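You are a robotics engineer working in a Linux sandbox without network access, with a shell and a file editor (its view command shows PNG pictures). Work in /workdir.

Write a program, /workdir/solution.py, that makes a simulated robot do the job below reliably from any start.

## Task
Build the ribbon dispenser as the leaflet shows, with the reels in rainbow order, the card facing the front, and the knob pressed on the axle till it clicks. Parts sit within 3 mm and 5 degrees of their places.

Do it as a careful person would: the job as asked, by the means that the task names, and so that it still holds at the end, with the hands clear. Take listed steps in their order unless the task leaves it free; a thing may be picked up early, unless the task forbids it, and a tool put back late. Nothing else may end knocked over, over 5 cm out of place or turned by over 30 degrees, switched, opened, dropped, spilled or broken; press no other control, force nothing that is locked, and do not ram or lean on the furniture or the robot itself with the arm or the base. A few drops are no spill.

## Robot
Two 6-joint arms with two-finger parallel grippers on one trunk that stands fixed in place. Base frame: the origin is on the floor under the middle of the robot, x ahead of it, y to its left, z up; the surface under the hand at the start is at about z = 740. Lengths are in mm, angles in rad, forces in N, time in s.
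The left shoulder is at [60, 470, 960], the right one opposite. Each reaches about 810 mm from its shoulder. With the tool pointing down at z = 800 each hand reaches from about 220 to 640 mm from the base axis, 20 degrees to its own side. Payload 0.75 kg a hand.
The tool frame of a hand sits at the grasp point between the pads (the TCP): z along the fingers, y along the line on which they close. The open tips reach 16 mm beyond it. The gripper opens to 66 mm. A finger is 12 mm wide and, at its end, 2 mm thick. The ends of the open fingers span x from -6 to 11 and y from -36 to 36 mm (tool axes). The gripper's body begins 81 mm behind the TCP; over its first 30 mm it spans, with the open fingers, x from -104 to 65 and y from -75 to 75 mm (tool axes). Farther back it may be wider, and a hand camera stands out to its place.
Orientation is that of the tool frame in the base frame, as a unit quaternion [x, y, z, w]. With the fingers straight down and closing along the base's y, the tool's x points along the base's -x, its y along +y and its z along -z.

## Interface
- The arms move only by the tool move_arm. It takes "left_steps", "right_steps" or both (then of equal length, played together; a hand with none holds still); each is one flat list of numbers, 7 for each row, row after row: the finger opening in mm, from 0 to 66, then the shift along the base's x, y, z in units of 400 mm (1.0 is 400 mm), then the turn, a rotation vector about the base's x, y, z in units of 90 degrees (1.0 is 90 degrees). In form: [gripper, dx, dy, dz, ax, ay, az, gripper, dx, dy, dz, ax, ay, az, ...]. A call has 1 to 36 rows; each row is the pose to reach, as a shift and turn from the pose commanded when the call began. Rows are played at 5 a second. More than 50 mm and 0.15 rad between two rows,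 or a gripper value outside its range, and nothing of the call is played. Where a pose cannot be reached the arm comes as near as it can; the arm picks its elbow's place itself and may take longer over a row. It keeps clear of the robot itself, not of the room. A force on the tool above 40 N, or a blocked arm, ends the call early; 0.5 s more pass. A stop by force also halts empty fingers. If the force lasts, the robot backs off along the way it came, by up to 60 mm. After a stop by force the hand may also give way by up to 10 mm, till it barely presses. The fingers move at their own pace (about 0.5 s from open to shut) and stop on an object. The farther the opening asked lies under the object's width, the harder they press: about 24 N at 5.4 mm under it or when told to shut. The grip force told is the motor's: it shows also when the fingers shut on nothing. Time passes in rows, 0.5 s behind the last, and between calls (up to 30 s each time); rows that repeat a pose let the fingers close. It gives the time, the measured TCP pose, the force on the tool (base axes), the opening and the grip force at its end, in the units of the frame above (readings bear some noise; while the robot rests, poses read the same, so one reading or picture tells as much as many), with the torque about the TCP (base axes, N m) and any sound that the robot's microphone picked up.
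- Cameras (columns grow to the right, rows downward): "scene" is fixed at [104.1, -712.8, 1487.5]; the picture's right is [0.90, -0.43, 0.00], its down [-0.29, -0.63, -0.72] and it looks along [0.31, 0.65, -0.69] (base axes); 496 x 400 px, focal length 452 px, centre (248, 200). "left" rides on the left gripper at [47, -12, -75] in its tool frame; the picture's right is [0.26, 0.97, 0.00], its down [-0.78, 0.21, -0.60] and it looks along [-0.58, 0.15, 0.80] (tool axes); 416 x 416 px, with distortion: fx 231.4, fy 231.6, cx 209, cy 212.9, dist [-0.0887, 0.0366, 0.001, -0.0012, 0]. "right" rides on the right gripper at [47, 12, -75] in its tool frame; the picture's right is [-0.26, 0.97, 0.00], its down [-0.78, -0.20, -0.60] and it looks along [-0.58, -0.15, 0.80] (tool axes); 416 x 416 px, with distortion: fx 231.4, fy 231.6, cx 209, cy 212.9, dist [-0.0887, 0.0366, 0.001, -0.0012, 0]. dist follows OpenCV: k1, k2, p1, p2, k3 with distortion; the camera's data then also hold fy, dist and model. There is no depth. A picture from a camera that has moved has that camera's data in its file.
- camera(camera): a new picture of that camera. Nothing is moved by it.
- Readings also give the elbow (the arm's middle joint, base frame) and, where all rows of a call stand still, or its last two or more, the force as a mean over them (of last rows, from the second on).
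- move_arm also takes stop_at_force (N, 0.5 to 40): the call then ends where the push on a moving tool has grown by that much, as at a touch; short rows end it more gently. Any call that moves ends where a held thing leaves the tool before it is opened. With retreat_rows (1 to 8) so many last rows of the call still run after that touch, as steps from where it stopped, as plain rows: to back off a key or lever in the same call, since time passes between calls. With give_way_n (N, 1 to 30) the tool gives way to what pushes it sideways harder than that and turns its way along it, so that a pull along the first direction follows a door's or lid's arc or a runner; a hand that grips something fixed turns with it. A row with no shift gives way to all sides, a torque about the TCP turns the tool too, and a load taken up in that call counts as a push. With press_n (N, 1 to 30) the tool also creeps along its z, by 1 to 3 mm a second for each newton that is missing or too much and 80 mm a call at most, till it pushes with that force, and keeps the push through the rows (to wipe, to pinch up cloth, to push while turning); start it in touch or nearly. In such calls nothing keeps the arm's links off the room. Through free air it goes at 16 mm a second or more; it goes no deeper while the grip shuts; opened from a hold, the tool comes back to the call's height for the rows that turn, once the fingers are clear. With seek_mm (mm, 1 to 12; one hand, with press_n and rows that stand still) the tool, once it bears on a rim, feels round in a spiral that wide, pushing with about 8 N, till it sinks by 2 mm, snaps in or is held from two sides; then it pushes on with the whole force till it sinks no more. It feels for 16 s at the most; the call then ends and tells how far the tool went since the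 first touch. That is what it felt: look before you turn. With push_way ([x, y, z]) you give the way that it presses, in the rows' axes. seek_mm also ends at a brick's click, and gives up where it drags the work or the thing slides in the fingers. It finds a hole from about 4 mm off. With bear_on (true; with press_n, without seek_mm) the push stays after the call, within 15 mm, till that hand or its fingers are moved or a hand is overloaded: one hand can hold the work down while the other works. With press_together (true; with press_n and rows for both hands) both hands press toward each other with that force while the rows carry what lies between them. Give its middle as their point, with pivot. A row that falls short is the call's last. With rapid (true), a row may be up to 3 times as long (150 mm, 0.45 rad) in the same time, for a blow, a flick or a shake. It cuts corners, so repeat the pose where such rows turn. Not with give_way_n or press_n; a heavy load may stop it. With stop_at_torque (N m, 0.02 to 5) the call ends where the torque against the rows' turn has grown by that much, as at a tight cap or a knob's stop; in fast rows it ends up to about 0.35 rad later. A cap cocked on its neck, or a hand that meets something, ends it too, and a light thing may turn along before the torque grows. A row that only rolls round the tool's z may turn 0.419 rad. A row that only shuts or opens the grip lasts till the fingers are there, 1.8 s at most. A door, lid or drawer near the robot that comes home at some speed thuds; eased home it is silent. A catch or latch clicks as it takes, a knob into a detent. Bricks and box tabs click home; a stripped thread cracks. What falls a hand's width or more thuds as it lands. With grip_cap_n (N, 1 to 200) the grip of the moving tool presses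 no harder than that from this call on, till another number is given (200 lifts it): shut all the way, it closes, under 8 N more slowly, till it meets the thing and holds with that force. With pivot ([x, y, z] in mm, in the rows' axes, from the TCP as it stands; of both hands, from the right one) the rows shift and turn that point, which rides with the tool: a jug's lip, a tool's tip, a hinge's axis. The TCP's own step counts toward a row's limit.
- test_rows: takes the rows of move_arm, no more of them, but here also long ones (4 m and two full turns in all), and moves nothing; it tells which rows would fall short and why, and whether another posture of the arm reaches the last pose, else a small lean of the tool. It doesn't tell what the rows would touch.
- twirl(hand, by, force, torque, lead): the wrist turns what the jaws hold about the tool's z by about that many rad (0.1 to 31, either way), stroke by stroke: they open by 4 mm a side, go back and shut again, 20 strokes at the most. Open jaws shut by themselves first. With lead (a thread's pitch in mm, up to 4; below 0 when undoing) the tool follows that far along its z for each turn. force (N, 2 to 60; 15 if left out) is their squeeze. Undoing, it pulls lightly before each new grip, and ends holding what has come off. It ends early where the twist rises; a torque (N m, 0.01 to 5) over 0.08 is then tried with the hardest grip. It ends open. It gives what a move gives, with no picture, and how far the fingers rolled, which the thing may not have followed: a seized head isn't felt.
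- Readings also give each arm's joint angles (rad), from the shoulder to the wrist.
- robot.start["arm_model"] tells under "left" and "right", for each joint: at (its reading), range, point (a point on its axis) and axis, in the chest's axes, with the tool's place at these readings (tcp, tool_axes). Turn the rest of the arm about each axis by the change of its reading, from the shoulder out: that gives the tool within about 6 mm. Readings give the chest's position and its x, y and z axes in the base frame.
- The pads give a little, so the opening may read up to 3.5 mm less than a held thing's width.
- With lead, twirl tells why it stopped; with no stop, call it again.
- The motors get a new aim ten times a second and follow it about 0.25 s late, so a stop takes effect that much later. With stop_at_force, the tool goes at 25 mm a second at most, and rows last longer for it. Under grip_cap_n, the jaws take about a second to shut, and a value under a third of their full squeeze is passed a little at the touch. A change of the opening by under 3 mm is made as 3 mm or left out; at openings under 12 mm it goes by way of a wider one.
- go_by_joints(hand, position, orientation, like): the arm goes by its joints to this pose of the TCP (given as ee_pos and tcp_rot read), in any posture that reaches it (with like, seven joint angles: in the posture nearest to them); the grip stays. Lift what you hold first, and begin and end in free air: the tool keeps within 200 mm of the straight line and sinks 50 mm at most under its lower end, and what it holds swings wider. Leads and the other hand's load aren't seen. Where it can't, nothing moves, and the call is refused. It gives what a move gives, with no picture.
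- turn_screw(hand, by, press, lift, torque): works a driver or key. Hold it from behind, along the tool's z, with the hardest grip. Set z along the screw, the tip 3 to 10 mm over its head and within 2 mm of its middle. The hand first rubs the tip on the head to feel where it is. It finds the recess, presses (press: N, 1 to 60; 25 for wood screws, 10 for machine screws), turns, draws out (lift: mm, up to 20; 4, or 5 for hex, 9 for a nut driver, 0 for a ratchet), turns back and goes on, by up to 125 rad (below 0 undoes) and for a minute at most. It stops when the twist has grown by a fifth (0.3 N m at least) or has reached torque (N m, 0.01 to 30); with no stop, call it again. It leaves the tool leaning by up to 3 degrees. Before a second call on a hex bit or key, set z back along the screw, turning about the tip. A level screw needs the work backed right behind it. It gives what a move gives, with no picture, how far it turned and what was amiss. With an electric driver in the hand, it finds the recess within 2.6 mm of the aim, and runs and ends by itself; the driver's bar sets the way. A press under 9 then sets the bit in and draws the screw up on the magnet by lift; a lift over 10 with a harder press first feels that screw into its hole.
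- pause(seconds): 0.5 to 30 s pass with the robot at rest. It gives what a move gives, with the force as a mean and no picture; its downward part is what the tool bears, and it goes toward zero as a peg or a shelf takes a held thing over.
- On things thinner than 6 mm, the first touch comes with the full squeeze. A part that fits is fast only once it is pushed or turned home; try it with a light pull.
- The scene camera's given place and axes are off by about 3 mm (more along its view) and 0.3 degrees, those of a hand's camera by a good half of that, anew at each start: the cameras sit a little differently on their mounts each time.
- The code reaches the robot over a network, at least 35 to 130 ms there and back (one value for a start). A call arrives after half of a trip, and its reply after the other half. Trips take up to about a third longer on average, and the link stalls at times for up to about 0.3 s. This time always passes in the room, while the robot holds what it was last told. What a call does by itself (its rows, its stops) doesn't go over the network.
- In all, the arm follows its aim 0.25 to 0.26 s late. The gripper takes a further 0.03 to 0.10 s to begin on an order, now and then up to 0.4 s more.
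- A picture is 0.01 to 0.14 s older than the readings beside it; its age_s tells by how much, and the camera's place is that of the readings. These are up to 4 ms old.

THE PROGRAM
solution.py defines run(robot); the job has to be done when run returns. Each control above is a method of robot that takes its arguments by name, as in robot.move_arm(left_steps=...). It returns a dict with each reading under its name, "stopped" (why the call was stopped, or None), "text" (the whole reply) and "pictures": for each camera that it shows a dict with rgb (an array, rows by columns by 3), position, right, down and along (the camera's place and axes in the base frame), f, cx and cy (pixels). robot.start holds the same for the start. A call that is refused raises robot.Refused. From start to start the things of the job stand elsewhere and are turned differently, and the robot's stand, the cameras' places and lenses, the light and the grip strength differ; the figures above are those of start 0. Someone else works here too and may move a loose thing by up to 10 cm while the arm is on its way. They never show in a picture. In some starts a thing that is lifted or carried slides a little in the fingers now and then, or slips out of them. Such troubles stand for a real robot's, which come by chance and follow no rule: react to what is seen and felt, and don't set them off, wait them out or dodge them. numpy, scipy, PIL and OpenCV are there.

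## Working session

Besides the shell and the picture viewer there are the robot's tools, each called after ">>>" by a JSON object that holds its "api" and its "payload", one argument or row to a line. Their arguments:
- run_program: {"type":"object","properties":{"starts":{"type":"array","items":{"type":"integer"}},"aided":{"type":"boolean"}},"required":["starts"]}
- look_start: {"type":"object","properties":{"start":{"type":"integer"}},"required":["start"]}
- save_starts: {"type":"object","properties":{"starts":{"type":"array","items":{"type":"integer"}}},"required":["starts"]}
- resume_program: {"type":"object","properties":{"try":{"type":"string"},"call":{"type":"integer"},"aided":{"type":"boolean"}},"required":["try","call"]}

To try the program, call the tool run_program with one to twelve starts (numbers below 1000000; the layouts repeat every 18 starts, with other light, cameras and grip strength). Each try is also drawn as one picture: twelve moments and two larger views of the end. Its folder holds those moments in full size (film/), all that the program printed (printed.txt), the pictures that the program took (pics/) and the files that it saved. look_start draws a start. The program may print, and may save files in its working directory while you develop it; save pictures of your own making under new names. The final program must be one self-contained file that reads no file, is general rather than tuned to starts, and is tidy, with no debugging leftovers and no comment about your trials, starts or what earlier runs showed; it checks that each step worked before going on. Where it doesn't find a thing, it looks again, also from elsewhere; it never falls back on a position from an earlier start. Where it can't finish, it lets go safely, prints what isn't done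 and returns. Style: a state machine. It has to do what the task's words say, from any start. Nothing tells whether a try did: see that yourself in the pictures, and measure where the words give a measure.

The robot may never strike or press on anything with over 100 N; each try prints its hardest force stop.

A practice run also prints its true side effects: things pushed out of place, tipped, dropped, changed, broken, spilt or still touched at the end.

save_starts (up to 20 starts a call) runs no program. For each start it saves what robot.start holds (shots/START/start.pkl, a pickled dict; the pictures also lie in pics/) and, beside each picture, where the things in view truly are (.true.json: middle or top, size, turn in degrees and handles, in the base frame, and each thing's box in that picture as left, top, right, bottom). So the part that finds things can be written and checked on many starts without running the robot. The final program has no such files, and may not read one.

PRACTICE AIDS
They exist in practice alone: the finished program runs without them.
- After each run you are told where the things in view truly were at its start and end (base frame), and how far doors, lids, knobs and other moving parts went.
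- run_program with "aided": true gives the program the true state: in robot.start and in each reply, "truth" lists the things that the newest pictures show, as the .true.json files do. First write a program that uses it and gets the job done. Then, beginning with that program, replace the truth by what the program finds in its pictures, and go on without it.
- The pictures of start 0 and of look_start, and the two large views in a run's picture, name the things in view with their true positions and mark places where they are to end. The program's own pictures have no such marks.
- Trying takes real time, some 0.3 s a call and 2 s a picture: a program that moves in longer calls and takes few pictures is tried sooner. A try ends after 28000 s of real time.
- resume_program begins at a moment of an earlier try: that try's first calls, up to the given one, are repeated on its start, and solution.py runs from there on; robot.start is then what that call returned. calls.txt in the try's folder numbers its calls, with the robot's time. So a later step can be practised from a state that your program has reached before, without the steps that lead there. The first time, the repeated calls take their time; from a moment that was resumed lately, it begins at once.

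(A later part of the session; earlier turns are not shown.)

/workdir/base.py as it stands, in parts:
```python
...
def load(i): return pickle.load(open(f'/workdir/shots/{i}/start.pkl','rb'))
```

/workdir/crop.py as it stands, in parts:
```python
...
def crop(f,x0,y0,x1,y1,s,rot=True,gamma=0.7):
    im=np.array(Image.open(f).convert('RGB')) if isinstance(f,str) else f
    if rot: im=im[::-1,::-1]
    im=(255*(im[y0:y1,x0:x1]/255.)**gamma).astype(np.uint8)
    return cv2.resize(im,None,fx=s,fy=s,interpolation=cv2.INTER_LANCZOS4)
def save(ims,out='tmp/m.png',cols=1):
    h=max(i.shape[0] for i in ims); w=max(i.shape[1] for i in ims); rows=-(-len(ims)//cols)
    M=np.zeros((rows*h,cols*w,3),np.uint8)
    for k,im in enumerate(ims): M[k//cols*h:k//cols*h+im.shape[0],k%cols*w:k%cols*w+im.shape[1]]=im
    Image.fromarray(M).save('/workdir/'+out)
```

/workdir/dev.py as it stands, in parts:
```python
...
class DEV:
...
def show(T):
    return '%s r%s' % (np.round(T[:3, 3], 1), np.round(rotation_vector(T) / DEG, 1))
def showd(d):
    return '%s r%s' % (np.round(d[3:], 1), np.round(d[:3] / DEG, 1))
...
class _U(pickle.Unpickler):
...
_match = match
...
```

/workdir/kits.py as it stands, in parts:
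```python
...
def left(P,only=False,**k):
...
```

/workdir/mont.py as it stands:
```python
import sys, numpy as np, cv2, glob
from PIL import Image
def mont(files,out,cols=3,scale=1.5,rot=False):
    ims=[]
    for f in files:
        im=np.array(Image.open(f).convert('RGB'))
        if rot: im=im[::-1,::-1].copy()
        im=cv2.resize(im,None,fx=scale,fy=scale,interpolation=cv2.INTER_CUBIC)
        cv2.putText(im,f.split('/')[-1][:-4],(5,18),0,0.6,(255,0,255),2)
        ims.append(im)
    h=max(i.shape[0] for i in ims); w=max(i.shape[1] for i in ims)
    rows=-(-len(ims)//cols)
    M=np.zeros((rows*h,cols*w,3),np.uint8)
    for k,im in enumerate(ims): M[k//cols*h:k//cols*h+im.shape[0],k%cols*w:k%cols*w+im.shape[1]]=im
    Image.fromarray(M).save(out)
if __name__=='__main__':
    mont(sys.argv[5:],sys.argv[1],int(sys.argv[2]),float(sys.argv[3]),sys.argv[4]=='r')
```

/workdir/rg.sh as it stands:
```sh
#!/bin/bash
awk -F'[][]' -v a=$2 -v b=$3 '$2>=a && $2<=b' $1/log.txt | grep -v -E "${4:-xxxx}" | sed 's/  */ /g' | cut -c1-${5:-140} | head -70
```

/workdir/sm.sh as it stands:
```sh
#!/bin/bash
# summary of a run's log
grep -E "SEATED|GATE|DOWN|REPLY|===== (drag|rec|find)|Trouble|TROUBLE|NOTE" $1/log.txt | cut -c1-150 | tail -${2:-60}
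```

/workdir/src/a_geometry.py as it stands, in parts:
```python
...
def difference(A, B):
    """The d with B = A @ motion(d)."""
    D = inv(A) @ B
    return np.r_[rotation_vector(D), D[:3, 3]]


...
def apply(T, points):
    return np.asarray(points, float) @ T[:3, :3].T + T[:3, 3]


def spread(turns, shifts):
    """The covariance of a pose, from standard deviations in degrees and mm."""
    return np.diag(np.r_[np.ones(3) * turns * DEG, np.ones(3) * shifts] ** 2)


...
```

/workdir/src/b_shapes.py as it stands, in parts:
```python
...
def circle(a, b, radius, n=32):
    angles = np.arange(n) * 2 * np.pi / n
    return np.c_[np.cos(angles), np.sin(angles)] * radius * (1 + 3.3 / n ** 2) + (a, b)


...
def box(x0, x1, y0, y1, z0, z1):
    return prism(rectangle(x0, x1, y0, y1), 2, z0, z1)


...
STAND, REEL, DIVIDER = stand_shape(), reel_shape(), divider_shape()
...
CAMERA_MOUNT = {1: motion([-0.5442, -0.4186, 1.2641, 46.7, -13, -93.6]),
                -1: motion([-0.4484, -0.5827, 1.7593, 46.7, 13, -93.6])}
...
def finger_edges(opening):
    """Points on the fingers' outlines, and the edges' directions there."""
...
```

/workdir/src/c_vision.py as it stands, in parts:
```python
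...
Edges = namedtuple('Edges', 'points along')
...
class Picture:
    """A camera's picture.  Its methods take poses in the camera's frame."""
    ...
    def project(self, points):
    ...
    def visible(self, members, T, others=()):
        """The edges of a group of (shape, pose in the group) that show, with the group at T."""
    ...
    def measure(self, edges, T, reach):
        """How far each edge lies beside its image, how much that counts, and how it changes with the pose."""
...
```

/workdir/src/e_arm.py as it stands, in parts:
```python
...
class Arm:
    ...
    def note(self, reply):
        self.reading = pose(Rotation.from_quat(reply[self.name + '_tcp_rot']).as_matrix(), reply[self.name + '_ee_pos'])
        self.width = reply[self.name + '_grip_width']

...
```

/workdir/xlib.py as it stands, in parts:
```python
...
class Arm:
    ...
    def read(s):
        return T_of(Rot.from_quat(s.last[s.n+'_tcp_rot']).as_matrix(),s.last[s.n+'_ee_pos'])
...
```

```bash
cd /workdir && ./sm.sh runs/014_start9; grep -n "===== " runs/014_start9/log.txt | tail -3; ./rg.sh runs/014_start9 378 420 xxx 150
```

```text
[66] GATE red reel [ 0.3  0.6 16.7]
[71] SEATED red reel [ 0.2  0.3 -0.6] r[-0.  -0.2  0.4]
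[103] GATE orange reel [ 0.4  1.9 12.4]
[110] DOWN orange reel [0.2 0.7 0.1]
[115] SEATED orange reel [ 0.1 -1.  -0. ] r[-0.  -0.2  0.1]
[148] GATE yellow reel [ 1.   0.3 12.6]
[153] DOWN yellow reel [0.2 0.7 1. ]
[158] SEATED yellow reel [-0.3 -1.1  0.6] r[-0.  -0.2 -0. ]
[190] GATE green reel [ 0.3  0.2 12.4]
[195] DOWN green reel [0.3 1.2 0.1]
[200] SEATED green reel [ 0.  -0.9 -0.5] r[ 0.  -0.3  0.1]
[232] GATE teal reel [ 0.5  0.6 11.6]
[237] DOWN teal reel [0.9 0.3 0.9]
[242] SEATED teal reel [ 0.5 -0.4 -0.1] r[ 0.  -0.  -0.1]
[274] GATE blue reel [ 0.6  1.4 10.8]
[278] DOWN blue reel [0.8 1.  1.2]
[283] SEATED blue reel [ 0.1  1.2 -0.4] r[-0.  -0.3  0.1]
[316] GATE purple reel [ 0.2  0.4 12.9]
[321] DOWN purple reel [0.2 0.4 0.2]
[326] SEATED purple reel [-0.5 -0.9 -0.2] r[-0.  -0.4 -0.1]
[358] GATE pink reel [ 1.7  0.5 14.7]
[371] GATE pink reel [ 0.5  0.7 15. ]
[376] SEATED pink reel [-0.2 -0.4  0.1] r[-0.   0.1  0.5]
[410] GATE divider 1 [ 0.6  0.3 11.9]
    raise Trouble(f'the stand or the {part.name} is not where it was')
sol.Trouble: the stand or the divider 1 is not where it was
427:[377] ===== choose divider 1 t=443 real 112
428:[377] ===== take divider 1 t=443 real 112
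448:[394] ===== put divider 1 t=465 real 119
[378] travel left [260. 400. 990.] margin 86 err [ 2.9 -2. 2.5] r[-0.4 -0.1 -0.2]
[379] travel right [ 529.5 -215.5 889.1] margin 66 err [-4.9 -4. 0.9] r[0.5 0.4 0.2]
[380] fit RIGHT_MAT score 0.77 n 907 moved [0.3 0.4 0.4] r[0. 0. 0.] sd [0.2 0.2 0.4] r[0.1 0.1 0.1] 0.26s
[380] fit DIVIDER score 0.86 n 77 moved [ 0. 0.2 -0.2] r[0.4 0. 0.3] sd [0.2 0.5 1.3] r[0.7 0.3 0.4] 0.02s
[381] glide right by [ 5.1 3.5 -43.9] err [1.8 1.9 2.8] r[ 0.3 -0.2 -0.1] lead [ 3. 2.7 -4.1] F [ 0.2 -0.2 2.9] w 65.9
[382] fit RIGHT_MAT score 0.78 n 744 moved [0. 0.2 0.3] r[0. 0. 0.] sd [0.2 0.2 0.3] r[0.1 0.1 0.1] 0.20s
[382] fit DIVIDER score 0.91 n 97 moved [0. 0. 0.2] r[ 0. -0. -0.3] sd [0.2 0.4 1.1] r[0.7 0.3 0.3] 0.02s
[383] glide right by [ -1.9 -2.2 -18.6] err [1.4 0.7 0.1] r[-0.1 -0.4 0.1] lead [ 1.7 1.8 -4.3] F [0.9 0.9 3.8] w 22.8
[384] glide right by [-1.4 -0.7 -4.3] err [-0.1 1.2 0.8] r[ 0.2 -0.1 0.1] lead [ 2.1 0.8 -5.1] F [1.7 0.9 2.9] w 22.8
[385] glide right by [ 0.1 -1.2 -5.1] err [-2.1 0.2 -3.5] r[-0.2 0.6 0.1] lead [ 3.8 1.2 -1.2] F [-7. -3.4 1.4] w 22.8
[386] glide right by [ 2.1 -0.2 -0.9] err [-0.1 1. -0.3] r[ 0.1 -0. 0.1] lead [ 2.9 0.3 -2.8] F [-0.3 -0.1 3.5] w 22.8
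[387] glide right by [ 0.1 -1. -4. ] err [1.1 0.9 0.9] r[ 0.3 -0.3 0.1] lead [ 1.9 0. -3.8] F [1.4 1.1 2.8] w 22.8
[388] glide right by [-1.1 -0.9 -5.2] err [ 0.3 -1.1 -1.2] r[-0.2 -0. 0.2] lead [ 2.1 1.5 -2.2] F [-5.4 -3.3 1.3] w 22.8
[389] glide right by [-0.3 1.1 -3.1] err [ 0.6 -1.4 0.5] r[-0.3 -0. 0. ] lead [ 1.6 2.3 -3.4] F [0.8 0.4 3.1] w 22.8
[390] grip right 0 -> 1.7 32.7 hand moved [ 0.5 0.5 -0.2] r[ 0.1 0. -0.3]
[391] glide right by [ 0. 0. 10.] err [-0.7 -0.2 -2.9] r[-0.1 0.1 -0.2] lead [ 6.7 4.3 22.3] F [ 2.7 1.9 -5.1] w 1.7
[392] glide right by [ 0.7 0.2 17.9] err [-1.1 -0.6 -0.6] r[-0. 0.2 -0.2] lead [ 7. 4.5 21.8] F [-0.3 0.9 -5.8] w 1.7
[393] glide right by [ 1.1 0.6 60.6] err [-1.1 0. 0.3] r[0.1 0.1 0.1] lead [ 5.5 2.8 21.8] F [-0.8 0.1 -5.6] w 1.7
[394] fit DIVIDER score 0.79 n 75 moved [ 1.8 -0.2 -0.3] r[ 0.4 -4. -5.3] sd [0.1 0.5 1.4] r[0.9 0.2 0.4] 0.15s
[394] ===== put divider 1 t=465 real 119
[395] travel right [429.4 -70.1 898. ] margin 43 err [-1.9 -3.7 -0.2] r[-0.1 -0.3 0.2]
[396] fit STAND score 0.80 n 655 moved [ 0.4 0.6 -0.1] r[ 0. 0. -0.2] sd [0.2 0.2 0.4] r[0.1 0.1 0.1] 0.09s
[396] fit DIVIDER score 0.86 n 75 moved [ 0. -0. -0.1] r[-0.2 0. -0.2] sd [0.1 0.4 0.7] r[0.8 0.2 0.4] 0.01s
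[397] glide right by [ 1.7 4.5 -11.9] err [ 0.1 -1. -0.2] r[-0.3 -0. 0.1] lead [1.8 4.5 0.2] F [ -7.9 -11.5 -1.5] w 1.7
[398] glide right by [-0.1 1. -8.5] err [2.2 1.8 4.6] r[ 0.3 -0.3 -0.1] lead [-0.1 2.5 -4.5] F [1.3 0.7 3.7] w 1.7
[399] glide right by [ -2.2 -1.8 -13. ] err [0.3 0.6 2.1] r[ 0.3 -0.2 -0.1] lead [ 0.5 2.7 -4.6] F [1.7 1. 3.8] w 1.7
[400] glide right by [ -0.3 -0.6 -10.5] err [-0.5 -0.1 -0.1] r[-0.3 0.2 -0.2] lead [ 1.1 2.9 -3.9] F [-1.4 -1.3 2.2] w 1.7
[401] glide right by [ 0.5 0.1 -8.4] err [-0.6 0.9 0.3] r[0.2 0. 0.1] lead [ 1.5 2. -4.2] F [0.4 1. 3.1] w 1.7
[402] fit STAND score 0.82 n 715 moved [ 0.3 0.2 -0. ] r[ 0. 0. -0.] sd [0.2 0.1 0.3] r[0.1 0.1 0.1] 0.07s
[402] fit DIVIDER score 0.79 n 75 moved [ 0. -0.1 0. ] r[-0. -0. 0.2] sd [0.1 0.3 0.7] r[0.7 0.2 0.4] 0.13s
[403] glide right by [ 0.7 -0.6 -5.5] err [-1.2 -0.7 -1.5] r[-0.2 0.3 -0. ] lead [ 2.3 3. -2.6] F [-2.8 -4.1 2.1] w 1.7
[404] glide right by [ 1.2 0.7 -4. ] err [-0.9 -0.5 -0.2] r[-0.2 0.3 -0.1] lead [ 2.6 3.1 -3.2] F [-1.4 -2.2 2.8] w 1.7
[405] glide right by [ 0.9 0.5 -5.3] err [0.7 0.5 0.7] r[-0. -0.1 -0.3] lead [ 1.5 2.3 -4.1] F [1.9 1.7 3.6] w 1.7
[406] fit STAND score 0.84 n 590 moved [-0.1 0.1 -0. ] r[0. 0. 0.] sd [0.2 0.1 0.3] r[0.1 0.1 0.1] 0.07s
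[406] fit DIVIDER score 0.84 n 74 moved [0. 0.3 0.1] r[ 0.3 0.1 -0.2] sd [0.1 0.4 0.7] r[0.9 0.2 0.4] 0.02s
[407] glide right by [-0.5 -0.5 -2.7] err [0.4 1.4 1.5] r[ 0.1 -0.3 0.1] lead [ 1.6 1.2 -5.2] F [0.3 1.8 4.4] w 1.7
[408] glide right by [-0.4 -1.4 -4.2] err [-0. 1. 0.7] r[ 0.2 -0.2 0.1] lead [ 1.9 1. -5.1] F [1.6 1.8 2.9] w 1.7
[409] glide right by [ 0. -1. -3.4] err [-0.8 0.4 -1. ] r[ 0.1 -0.2 0.2] lead [ 2.7 1.1 -3.7] F [-2.1 -0.6 5. ] w 1.7
[410] glide right by [ 0.8 -0.4 -1.7] err [-0.7 -0.1 -1.2] r[-0.1 -0.2 0.2] lead [ 2.9 1.4 -3.1] F [-1.5 -0.4 2.5] w 1.7
[410] GATE divider 1 [ 0.6 0.3 11.9]
[411] glide right by [ 0.7 0.1 -2.8] err [-0.1 -0.3 1.4] r[0.1 0. 0.3] lead [ 2.6 1.6 -5.2] F [-1. -1.5 6.5] w 1.7
[412] glide right by [ 0.1 0.3 -4.2] err [0.8 0.7 3.8] r[ 0.4 -0.2 0.2] lead [ 1.8 0.9 -8.2] F [-3.2 -3.4 8. ] w 1.9
[413] glide right by [-0.8 -0.7 -6.6] err [1.1 1. 6.5] r[ 0.4 -0.2 -0.2] lead [ 1.1 0.3 -12.7] F [-2.7 -0.9 12.2] w 1.9
[414] glide right by [-1.1 -1. -9.3] err [2.1 3.3 9. ] r[ 1. -0.7 -0.2] lead [ -0.2 -2.4 -18.7] F [-0.7 2.7 18.4] w 2.3
[415] glide right by [-2.1 -3.3 -9.5] err [2.2 3.4 9.5] r[ 1. -0.7 -0.2] lead [ -1.4 -4.4 -24.4] F [-2.4 1. 22.8] w 2.3
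[416] glide right by [-2.2 -3.4 -9.5] err [2.2 3.3 9.5] r[ 0.8 -0.8 -0.2] lead [ -2.7 -6.4 -30.2] F [-1.7 0.6 23.9] w 2.3
[417] glide right by [-2.2 -3.3 -9.5] err [2.5 3.4 9.4] r[ 0.8 -0.9 -0.2] lead [ -4.3 -8.6 -35.8] F [-4.1 -3.1 26.7] w 2.3
[418] fit STAND score 0.83 n 552 moved [ 0.7 -0.1 -0.1] r[0. 0. 0.] sd [0.2 0.1 0.3] r[0.1 0.1 0.1] 0.06s
[418] fit DIVIDER score 0.48 n 73 moved [-1.4 0.5 0.3] r[-1.6 -1. -1.6] sd [0.3 0.6 0.7] r[0.9 0.3 0.8] 0.11s
[418] Traceback (most recent call last):
```

```bash
cd /workdir && python3 mont.py tmp/m.jpg 2 0.8 n runs/014_start9/ov/0394*DIV* runs/014_start9/ov/0396*DIV* runs/014_start9/ov/0406*DIV* runs/014_start9/ov/0418*DIV*
```

```text
(no output)
```

View /workdir/tmp/m.jpg

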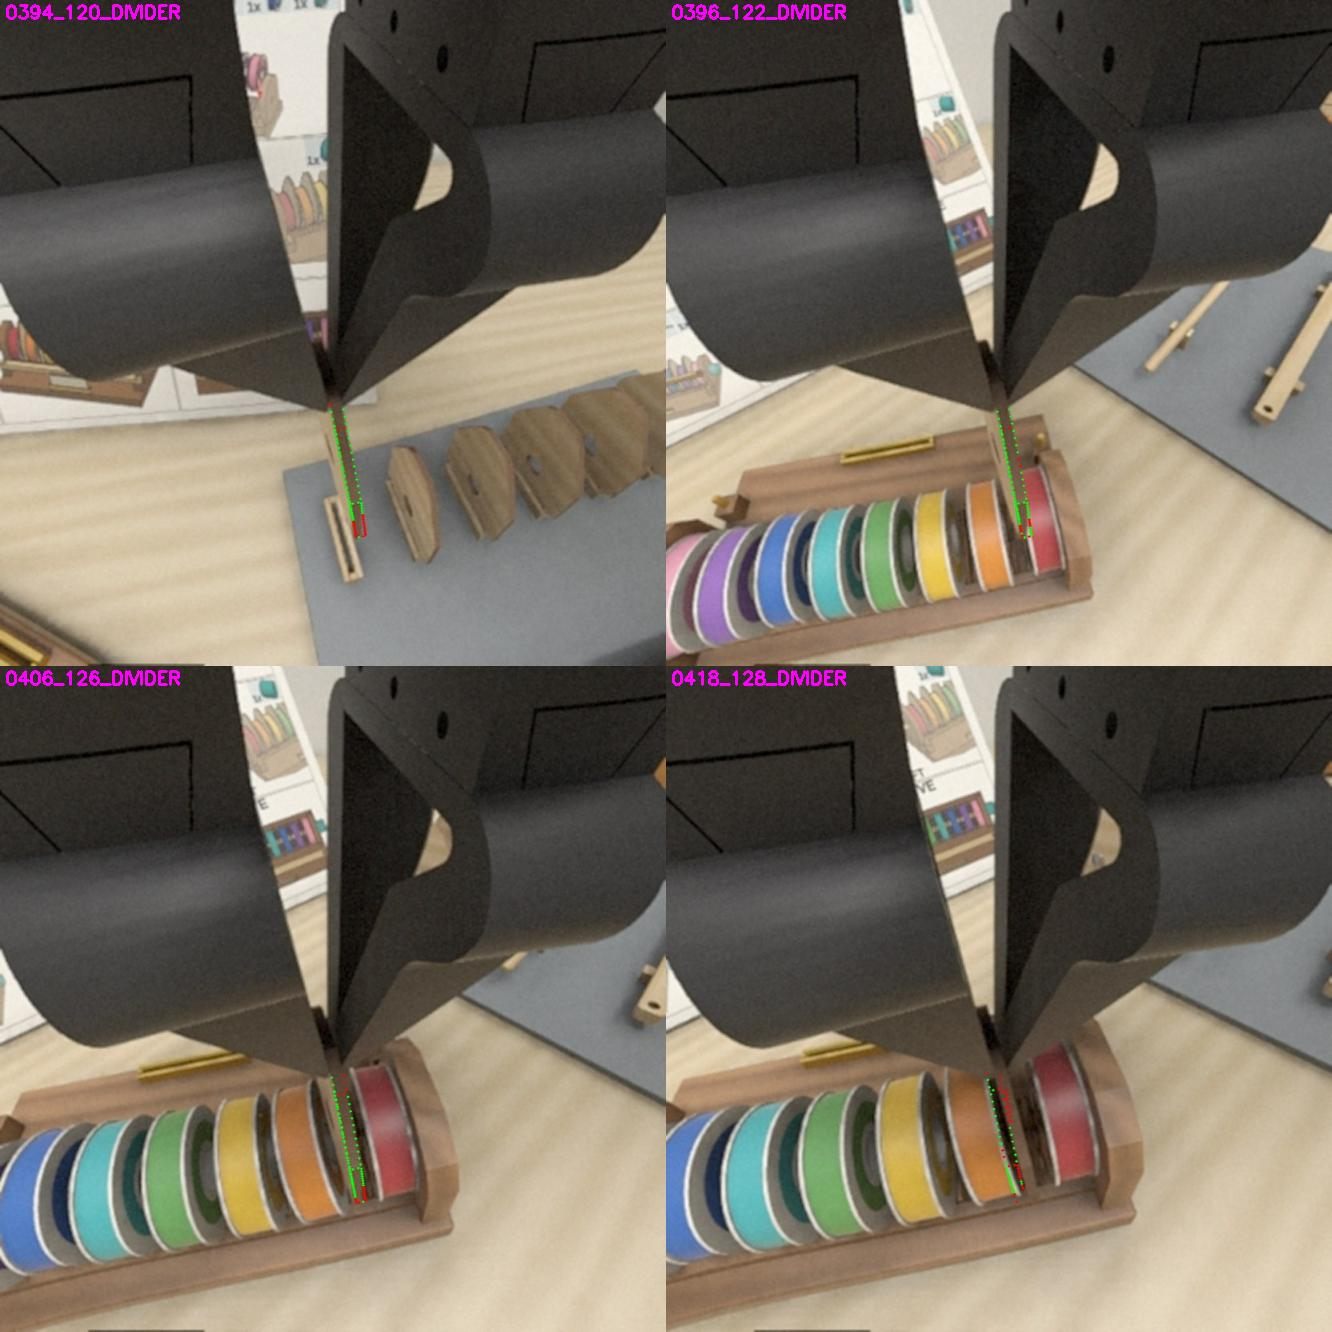

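```bash
cd /workdir && ls runs/014_start9/pics | tail -12; cat crop.py | head -20
```

```text
424_right.json
424_right.png
437_right.json
437_right.png
439_right.json
439_right.png
445_right.json
445_right.png
449_right.json
449_right.png
462_right.json
462_right.png
import sys, numpy as np, cv2
from PIL import Image
def crop(f,x0,y0,x1,y1,s,rot=True,gamma=0.7):
    im=np.array(Image.open(f).convert('RGB')) if isinstance(f,str) else f
    if rot: im=im[::-1,::-1]
    im=(255*(im[y0:y1,x0:x1]/255.)**gamma).astype(np.uint8)
    return cv2.resize(im,None,fx=s,fy=s,interpolation=cv2.INTER_LANCZOS4)
def save(ims,out='tmp/m.png',cols=1):
    h=max(i.shape[0] for i in ims); w=max(i.shape[1] for i in ims); rows=-(-len(ims)//cols)
    M=np.zeros((rows*h,cols*w,3),np.uint8)
    for k,im in enumerate(ims): M[k//cols*h:k//cols*h+im.shape[0],k%cols*w:k%cols*w+im.shape[1]]=im
    Image.fromarray(M).save('/workdir/'+out)
```

```bash
cd /workdir && python3 - <<'E'
from crop import *
ims=[crop('runs/014_start9/pics/%s_right.png'%k,170,210,260,370,5) for k in ('437','439','449','462')]
save(ims,cols=4)
E
```

```text
(no output)
```

View /workdir/tmp/m.png

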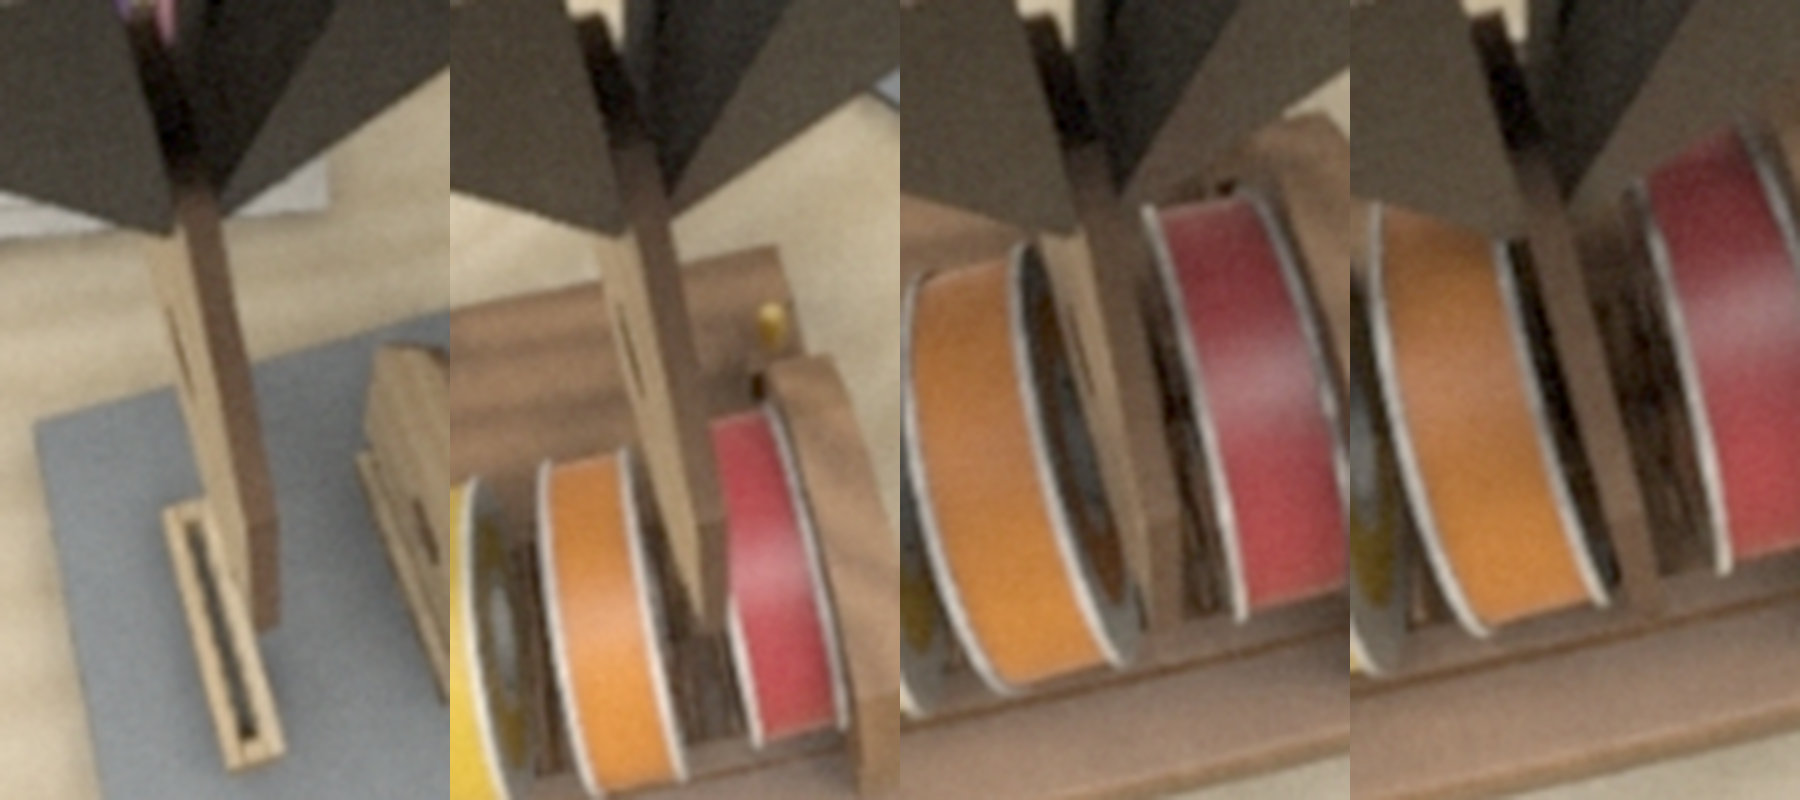

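```bash
cd /workdir && cat lib.py; cat runs/014_start9/calls.txt | tail -28 | cut -c1-100; cat runs/014_start9/pics/437_right.json | head -c 600
```

```text
import pickle,time,json,sys,glob,os
exec('\n'.join(open(f).read() for f in sorted(glob.glob('/workdir/src/*.py'))))
np.set_printoptions(suppress=True,linewidth=200,precision=1)
def readT(r,n): return pose(Rotation.from_quat(r[n+'_tcp_rot']).as_matrix(),r[n+'_ee_pos'])
def moves(run):
    "(call, arm, side, cmd, read before, read after, reply, kwargs)"
    rec=pickle.load(open(run+'/rec.pkl','rb')); st=int(run.split('start')[1])
    out=[]; cmd={}; prev={}
    for c,name,k,r in rec:
        if name!='move_arm': continue
        for n,side in (('left',1),('right',-1)):
            if n+'_steps' in k and '_cmd' in r and n in prev: out.append((c,n,side,r['_cmd'][n],prev[n],readT(r,n),r,k))
            prev[n]=readT(r,n)
    return out
391 462.2 s move_arm
392 463.4 s move_arm
393 465.4 s move_arm
394 465.4 s camera
395 467.8 s move_arm
396 467.9 s camera
397 469.2 s move_arm
398 470.1 s move_arm
399 471.1 s move_arm
400 472.1 s move_arm
401 473.1 s move_arm
402 473.1 s camera
403 474.4 s move_arm
404 475.3 s move_arm
405 476.3 s move_arm
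406 476.4 s camera
407 477.5 s move_arm
408 478.4 s move_arm
409 479.4 s move_arm
410 480.4 s move_arm
411 481.4 s move_arm
412 482.4 s move_arm
413 483.4 s move_arm
414 484.4 s move_arm
415 485.3 s move_arm
416 486.3 s move_arm
417 487.3 s move_arm
418 487.3 s camera
{"position": [465.5, -195.6, 975.5], "right": [0.2424, 0.97, 0.0217], "down": [0.6458, -0.178, 0.7424], "along": [0.724, -0.1661, -0.6695], "f": 231.4, "cx": 209.0, "cy": 212.9, "fy": 231.6, "dist": [-0.0887, 0.0366, 0.001, -0.0012, 0], "model": "radial", "age_s": 0.026}
```

```bash
cd /workdir && cat > off.py <<'E'
"offline access to a run: checkpoints and pictures"
import glob,json,os,pickle,sys
from PIL import Image
__name__='sol0'
exec('\n'.join(open(f).read() for f in sorted(glob.glob('/workdir/src/*.py')))+open('/workdir/dev.py').read())
DEV.robot=None; DEV.log=open(os.devnull,'w'); DEV.overlay=False
def job_at(run,call): return _U(open(f'/workdir/runs/{run}/ck/{call}.pkl','rb')).load()
_recs={}
def recs(run):
    if run not in _recs: _recs[run]={c:(n,k,r) for c,n,k,r in pickle.load(open(f'/workdir/runs/{run}/rec.pkl','rb'))}
    return _recs[run]
_idx={}
def picdata(run,call):
    n,k,r=recs(run)[call]; d=dict(r['pictures'][k['camera']])
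    if run not in _idx: _idx[run]=[(f,json.load(open(f))) for f in sorted(glob.glob(f'/workdir/runs/{run}/pics/*.json'))]
    f=min((e for e in _idx[run] if 'position' in e[1]),key=lambda e:norm(np.array(e[1]['position'])-d['position'])+abs(e[1].get('age_s',0)-d.get('age_s',0))*10)[0]
    d['rgb']=np.array(Image.open(f[:-4]+'png').convert('RGB')); return d
def look(arm,run,call):
    R=recs(run); c=max(c for c in R if c<call and R[c][0]!='camera') if any(c<call and R[c][0]!='camera' for c in R) else None
    if c: arm.note(R[c][2])
    class Rb:
        def camera(s,camera): return {'pictures':{camera:picdata(run,call)}}
    arm.rig.robot=Rb(); return arm.look()
def draw(picture,members,others,T,box=None,S=4):
    im=cv2.resize((255*(picture.image/255)**0.7).astype(np.uint8),None,fx=S,fy=S,interpolation=cv2.INTER_CUBIC)
    e=picture.visible(members,T,others); off,st,w,J=picture.measure(e,T,2); px=picture.project(apply(T,e.points))
    for p,ok in zip(px,(np.abs(off)<1)&(st>1)):
        cv2.circle(im,tuple(int(v) for v in np.rint(((p+.5)*S-.5)*8)),10,(0,255,0) if ok else (255,0,0),-1,16,3)
    if box:
        c=np.clip(((px.min(0)+px.max(0))/2).astype(int),np.array(box)//2,picture.size-np.array(box)//2)-np.array(box)//2
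        im=im[c[1]*S:(c[1]+box[1])*S,c[0]*S:(c[0]+box[0])*S]
    return im[::-1,::-1]
from crop import save
E
cat > t25.py <<'E'
exec(open('off.py').read())
run='014_start9'; job=job_at(run,394); arm=job.right; part=job.todo[0]
print('hold',show(job.hold),'at',show(part.at)); print('nominal',show(inv(job.hold)))
ims=[]
for call in (394,396,406):
    pic=look(arm,run,call)
    for nominal in (inv(job.hold),):
      prior=inv(arm.mount)@nominal
      for cov in (spread([3,.01,.01],[.01,2,2]),spread([3,.7,.7],[.4,2,2])):
        fit=_match(pic,[(DIVIDER,np.eye(4))],[],prior,cov,12)
        print(call,'%.2f'%fit.score,showd(difference(prior,fit.pose)))
        ims.append(draw(pic,[(DIVIDER,np.eye(4))],[],fit.pose,(56,150),5))
save(ims,cols=6)
E
python3 t25.py
```

```text
hold [ 0.  0. 32.] r[122.  122.  -10.7] at [ 7.  -1.7 31.9] r[ 129.4 -119.2  -14.7]
nominal [ 5.6  0.  31.5] r[-122.  -122.    10.7]
394 0.30 [ 0.  -2.8 -1.3] r[ 0.6  0.  -0. ]
394 0.84 [ 0.9  0.8 -2.3] r[-0.3  1.2 -0.4]
396 0.36 [-0.   5.2  0.7] r[-5.9 -0.   0. ]
396 0.81 [ 1.   0.8 -2.4] r[-0.   1.1 -0.3]
406 0.50 [-0.   5.6  4.8] r[ 1. -0.  0.]
406 0.54 [-0.5  3.5  0.7] r[ 1.5 -0.1  0.9]
```

View /workdir/tmp/m.png

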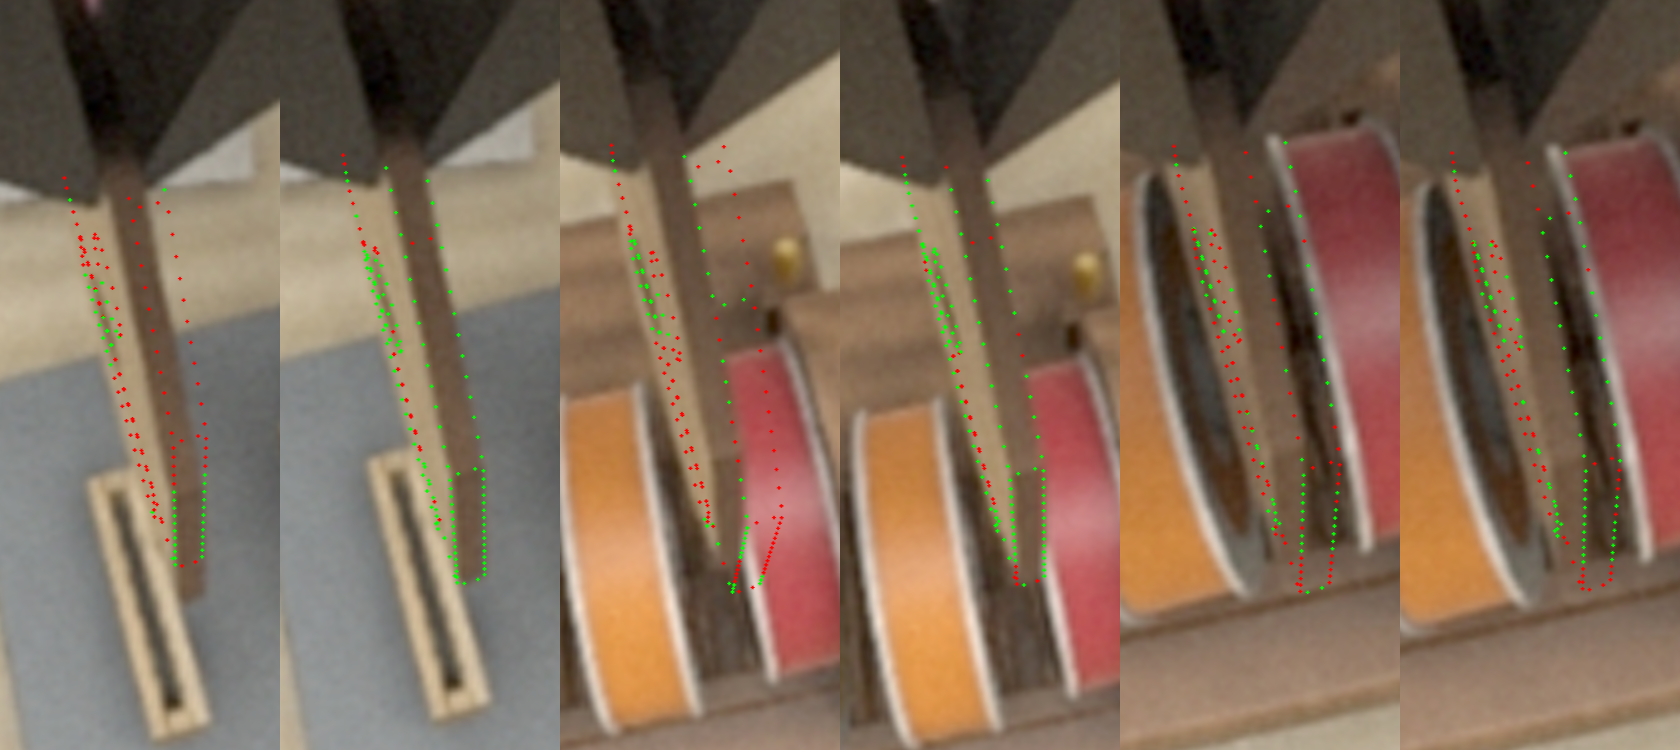

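```bash
cd /workdir && cat > t25.py <<'E'
exec(open('off.py').read())
run='014_start9'; job=job_at(run,394); arm=job.right; part=job.todo[0]
print('mount',showd(difference(CAMERA_MOUNT[-1],arm.mount)), show(arm.mount),'sd',showd(np.sqrt(np.diag(arm.mount_cov))))
ims=[]
for call in (394,396,402,406):
    pic=look(arm,run,call)
    prior=inv(arm.mount)@inv(job.hold)
    for cov in (spread([3,.3,.3],[1.5,2,2]),):
        fit=_match(pic,[(DIVIDER,np.eye(4))],[],prior,cov,12)
        print(call,'%.2f'%fit.score,showd(difference(prior,fit.pose)))
    im=draw(pic,[(DIVIDER,np.eye(4))],[],fit.pose,None,4)[::-1,::-1].copy()
    P,A=finger_edges(3.0)
    for p in pic.project(apply(inv(arm.mount),P)): cv2.circle(im,tuple(int(v) for v in np.rint(((p+.5)*4-.5)*8)),10,(0,255,255),-1,16,3)
    ims.append(im[::-1,::-1][500:1450,620:1080])
save(ims,cols=4)
E
python3 t25.py
```

```text
mount [0. 0. 0.] r[ 0. -0.  0.] [ 46.7  13.  -93.6] r[-25.7 -33.4 100.8] sd [1.5 1.5 4. ] r[0.2 0.2 0.2]
394 0.80 [ 1.4  1.1 -1.4] r[ 2.2  0.6 -0. ]
396 0.83 [ 1.5  1.3 -1.2] r[ 0.   0.5 -0. ]
402 0.83 [ 1.4  1.3 -1.1] r[-0.2  0.4 -0.1]
406 0.70 [ 1.3  1.4 -0.9] r[ 0.3  0.2 -0.1]
```

View /workdir/tmp/m.png

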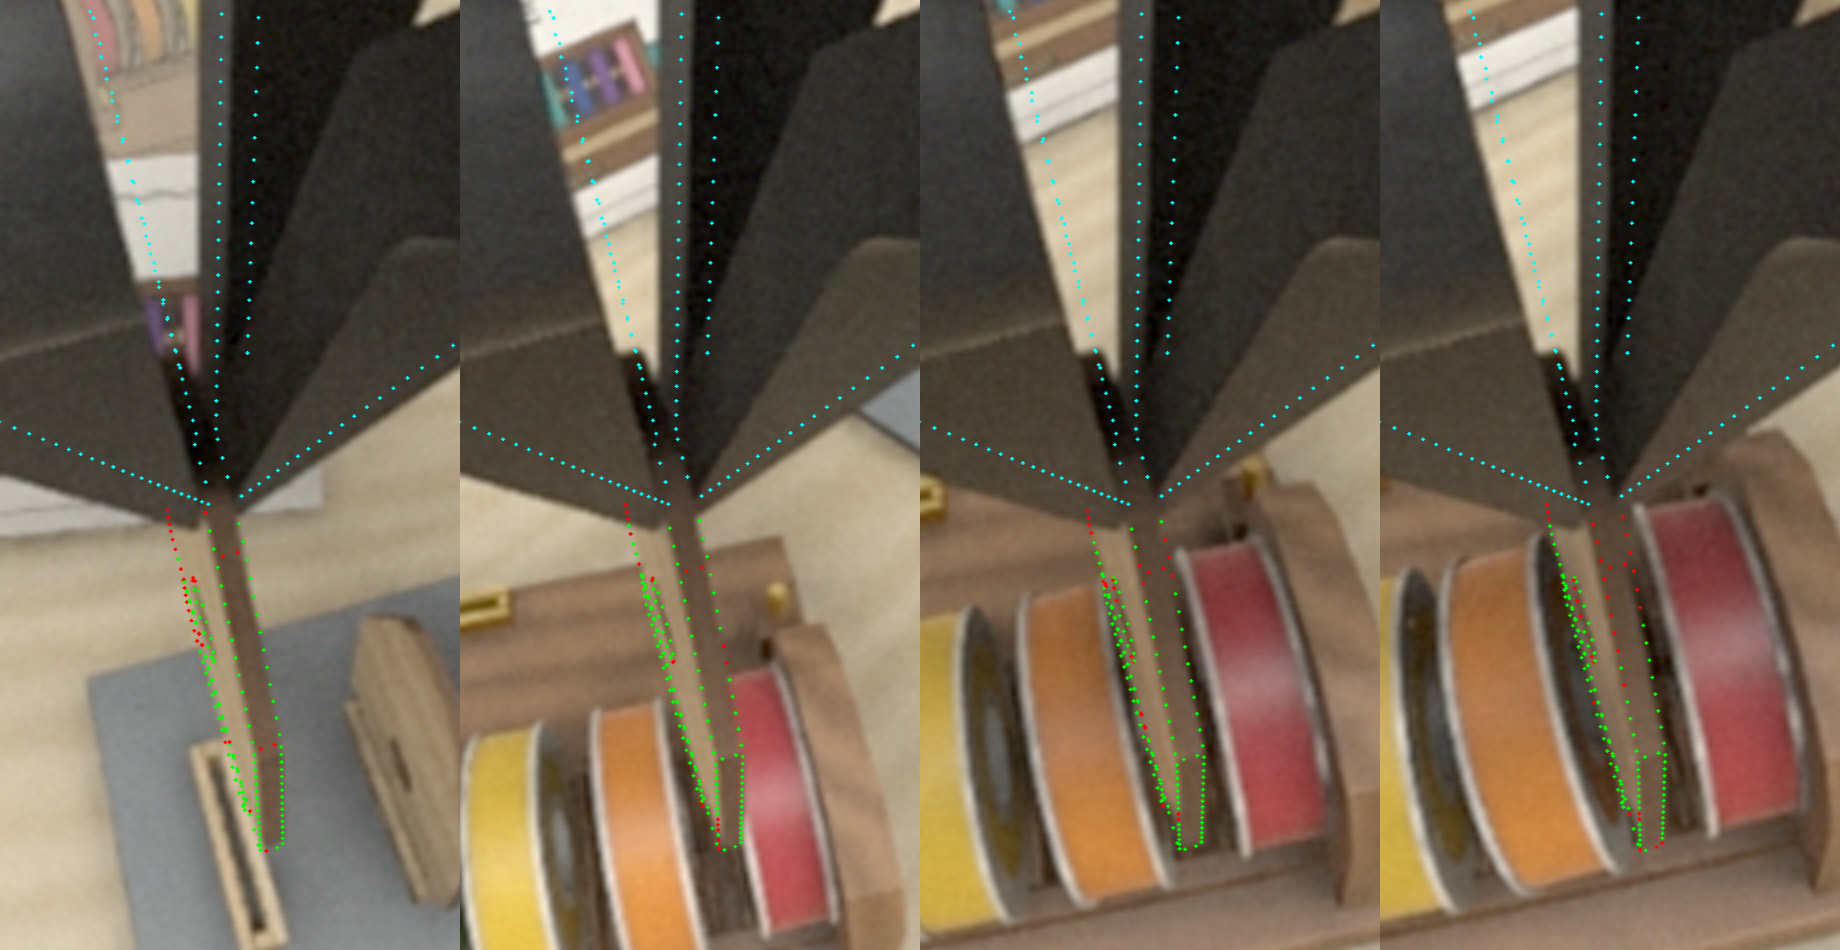

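```bash
cd /workdir && cat > t26.py <<'E'
exec(open('off.py').read())
run='013_start9'; job=job_at(run,33); arm=job.right
ims=[]
for call in (7,23,25,27,29,31,33):
    pic=Picture(picdata(run,call)); edges=Edges(*finger_edges(65.9))
    fit=pic.fit(lambda T:edges,inv(arm.mount),arm.mount_cov,reaches=(9,7,5,3,2,2))
    print(call,'%.2f'%fit.score,showd(difference(inv(arm.mount),fit.pose)))
    im=cv2.resize((255*(pic.image/255)**0.7).astype(np.uint8),None,fx=2,fy=2,interpolation=cv2.INTER_CUBIC)
    off,st,w,J=pic.measure(edges,fit.pose,2)
    for p,ok in zip(pic.project(apply(fit.pose,edges.points)),(np.abs(off)<1)&(st>1)): cv2.circle(im,tuple(int(v) for v in np.rint(((p+.5)*2-.5)*8)),10,(0,255,0) if ok else (255,0,0),-1,16,3)
    ims.append(im[::-1,::-1][100:650])
save(ims[:4],cols=2)
print(showd(difference(CAMERA_MOUNT[1],job.left.mount)))
E
python3 t26.py
```

```text
Traceback (most recent call last):
  File "/workdir/t26.py", line 2, in <module>
    run='013_start9'; job=job_at(run,33); arm=job.right
                          ~~~~~~^^^^^^^^
  File "<string>", line 7, in job_at
FileNotFoundError: [Errno 2] No such file or directory: '/workdir/runs/013_start9/ck/33.pkl'
```

View /workdir/tmp/m.png

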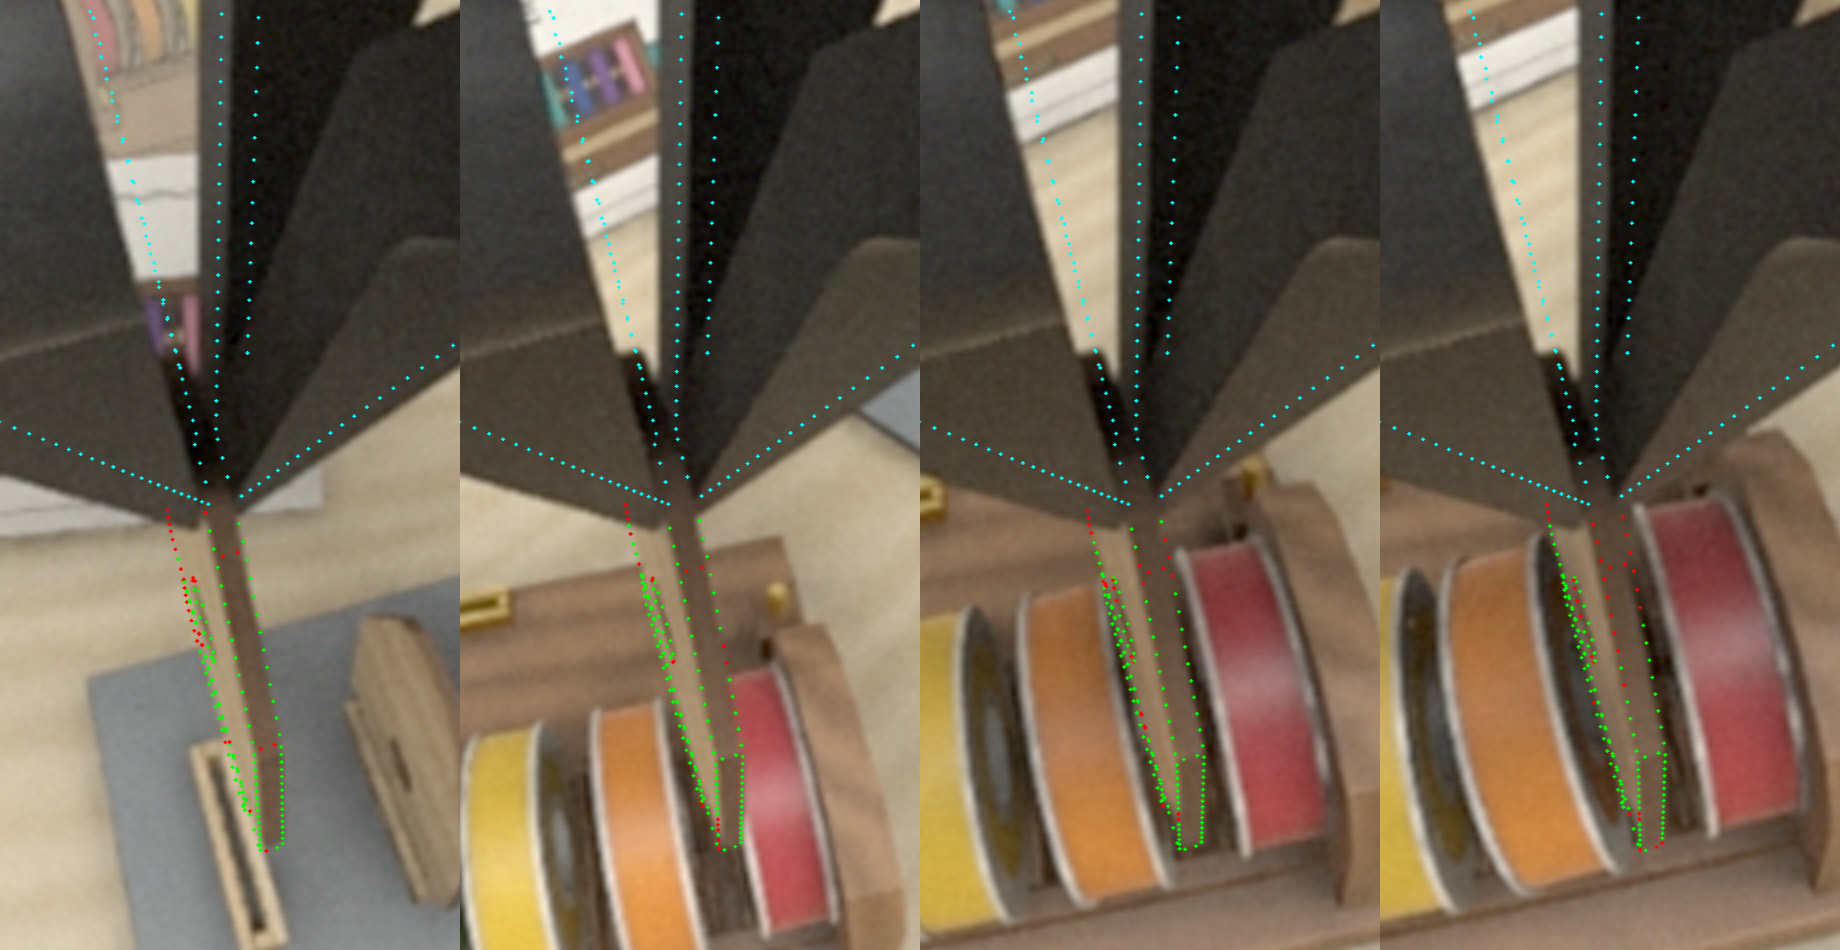

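```bash
cd /workdir && sed -i 's/job_at(run,33)/job_at(run,50)/' t26.py && python3 t26.py
```

```text
7 0.58 [-0.8 -0.2  0.6] r[ 0.  -0.  -0.1]
23 0.57 [-1.  -0.2 -0.4] r[-0. -0. -0.]
25 0.44 [-0.9 -0.2  0.4] r[ 0.  0. -0.]
27 0.59 [ 0.4 -0.5  7.5] r[ 0.  -0.  -0.3]
29 0.50 [-1.  -0.2 -0. ] r[-0.  0. -0.]
31 0.57 [-0.7 -0.3  1.1] r[ 0.  -0.  -0.1]
33 0.50 [-1.  -0.3  0.9] r[-0.   0.  -0.1]
[-0.2  2.6 -1.6] r[-0.1  0.1  0.1]
```

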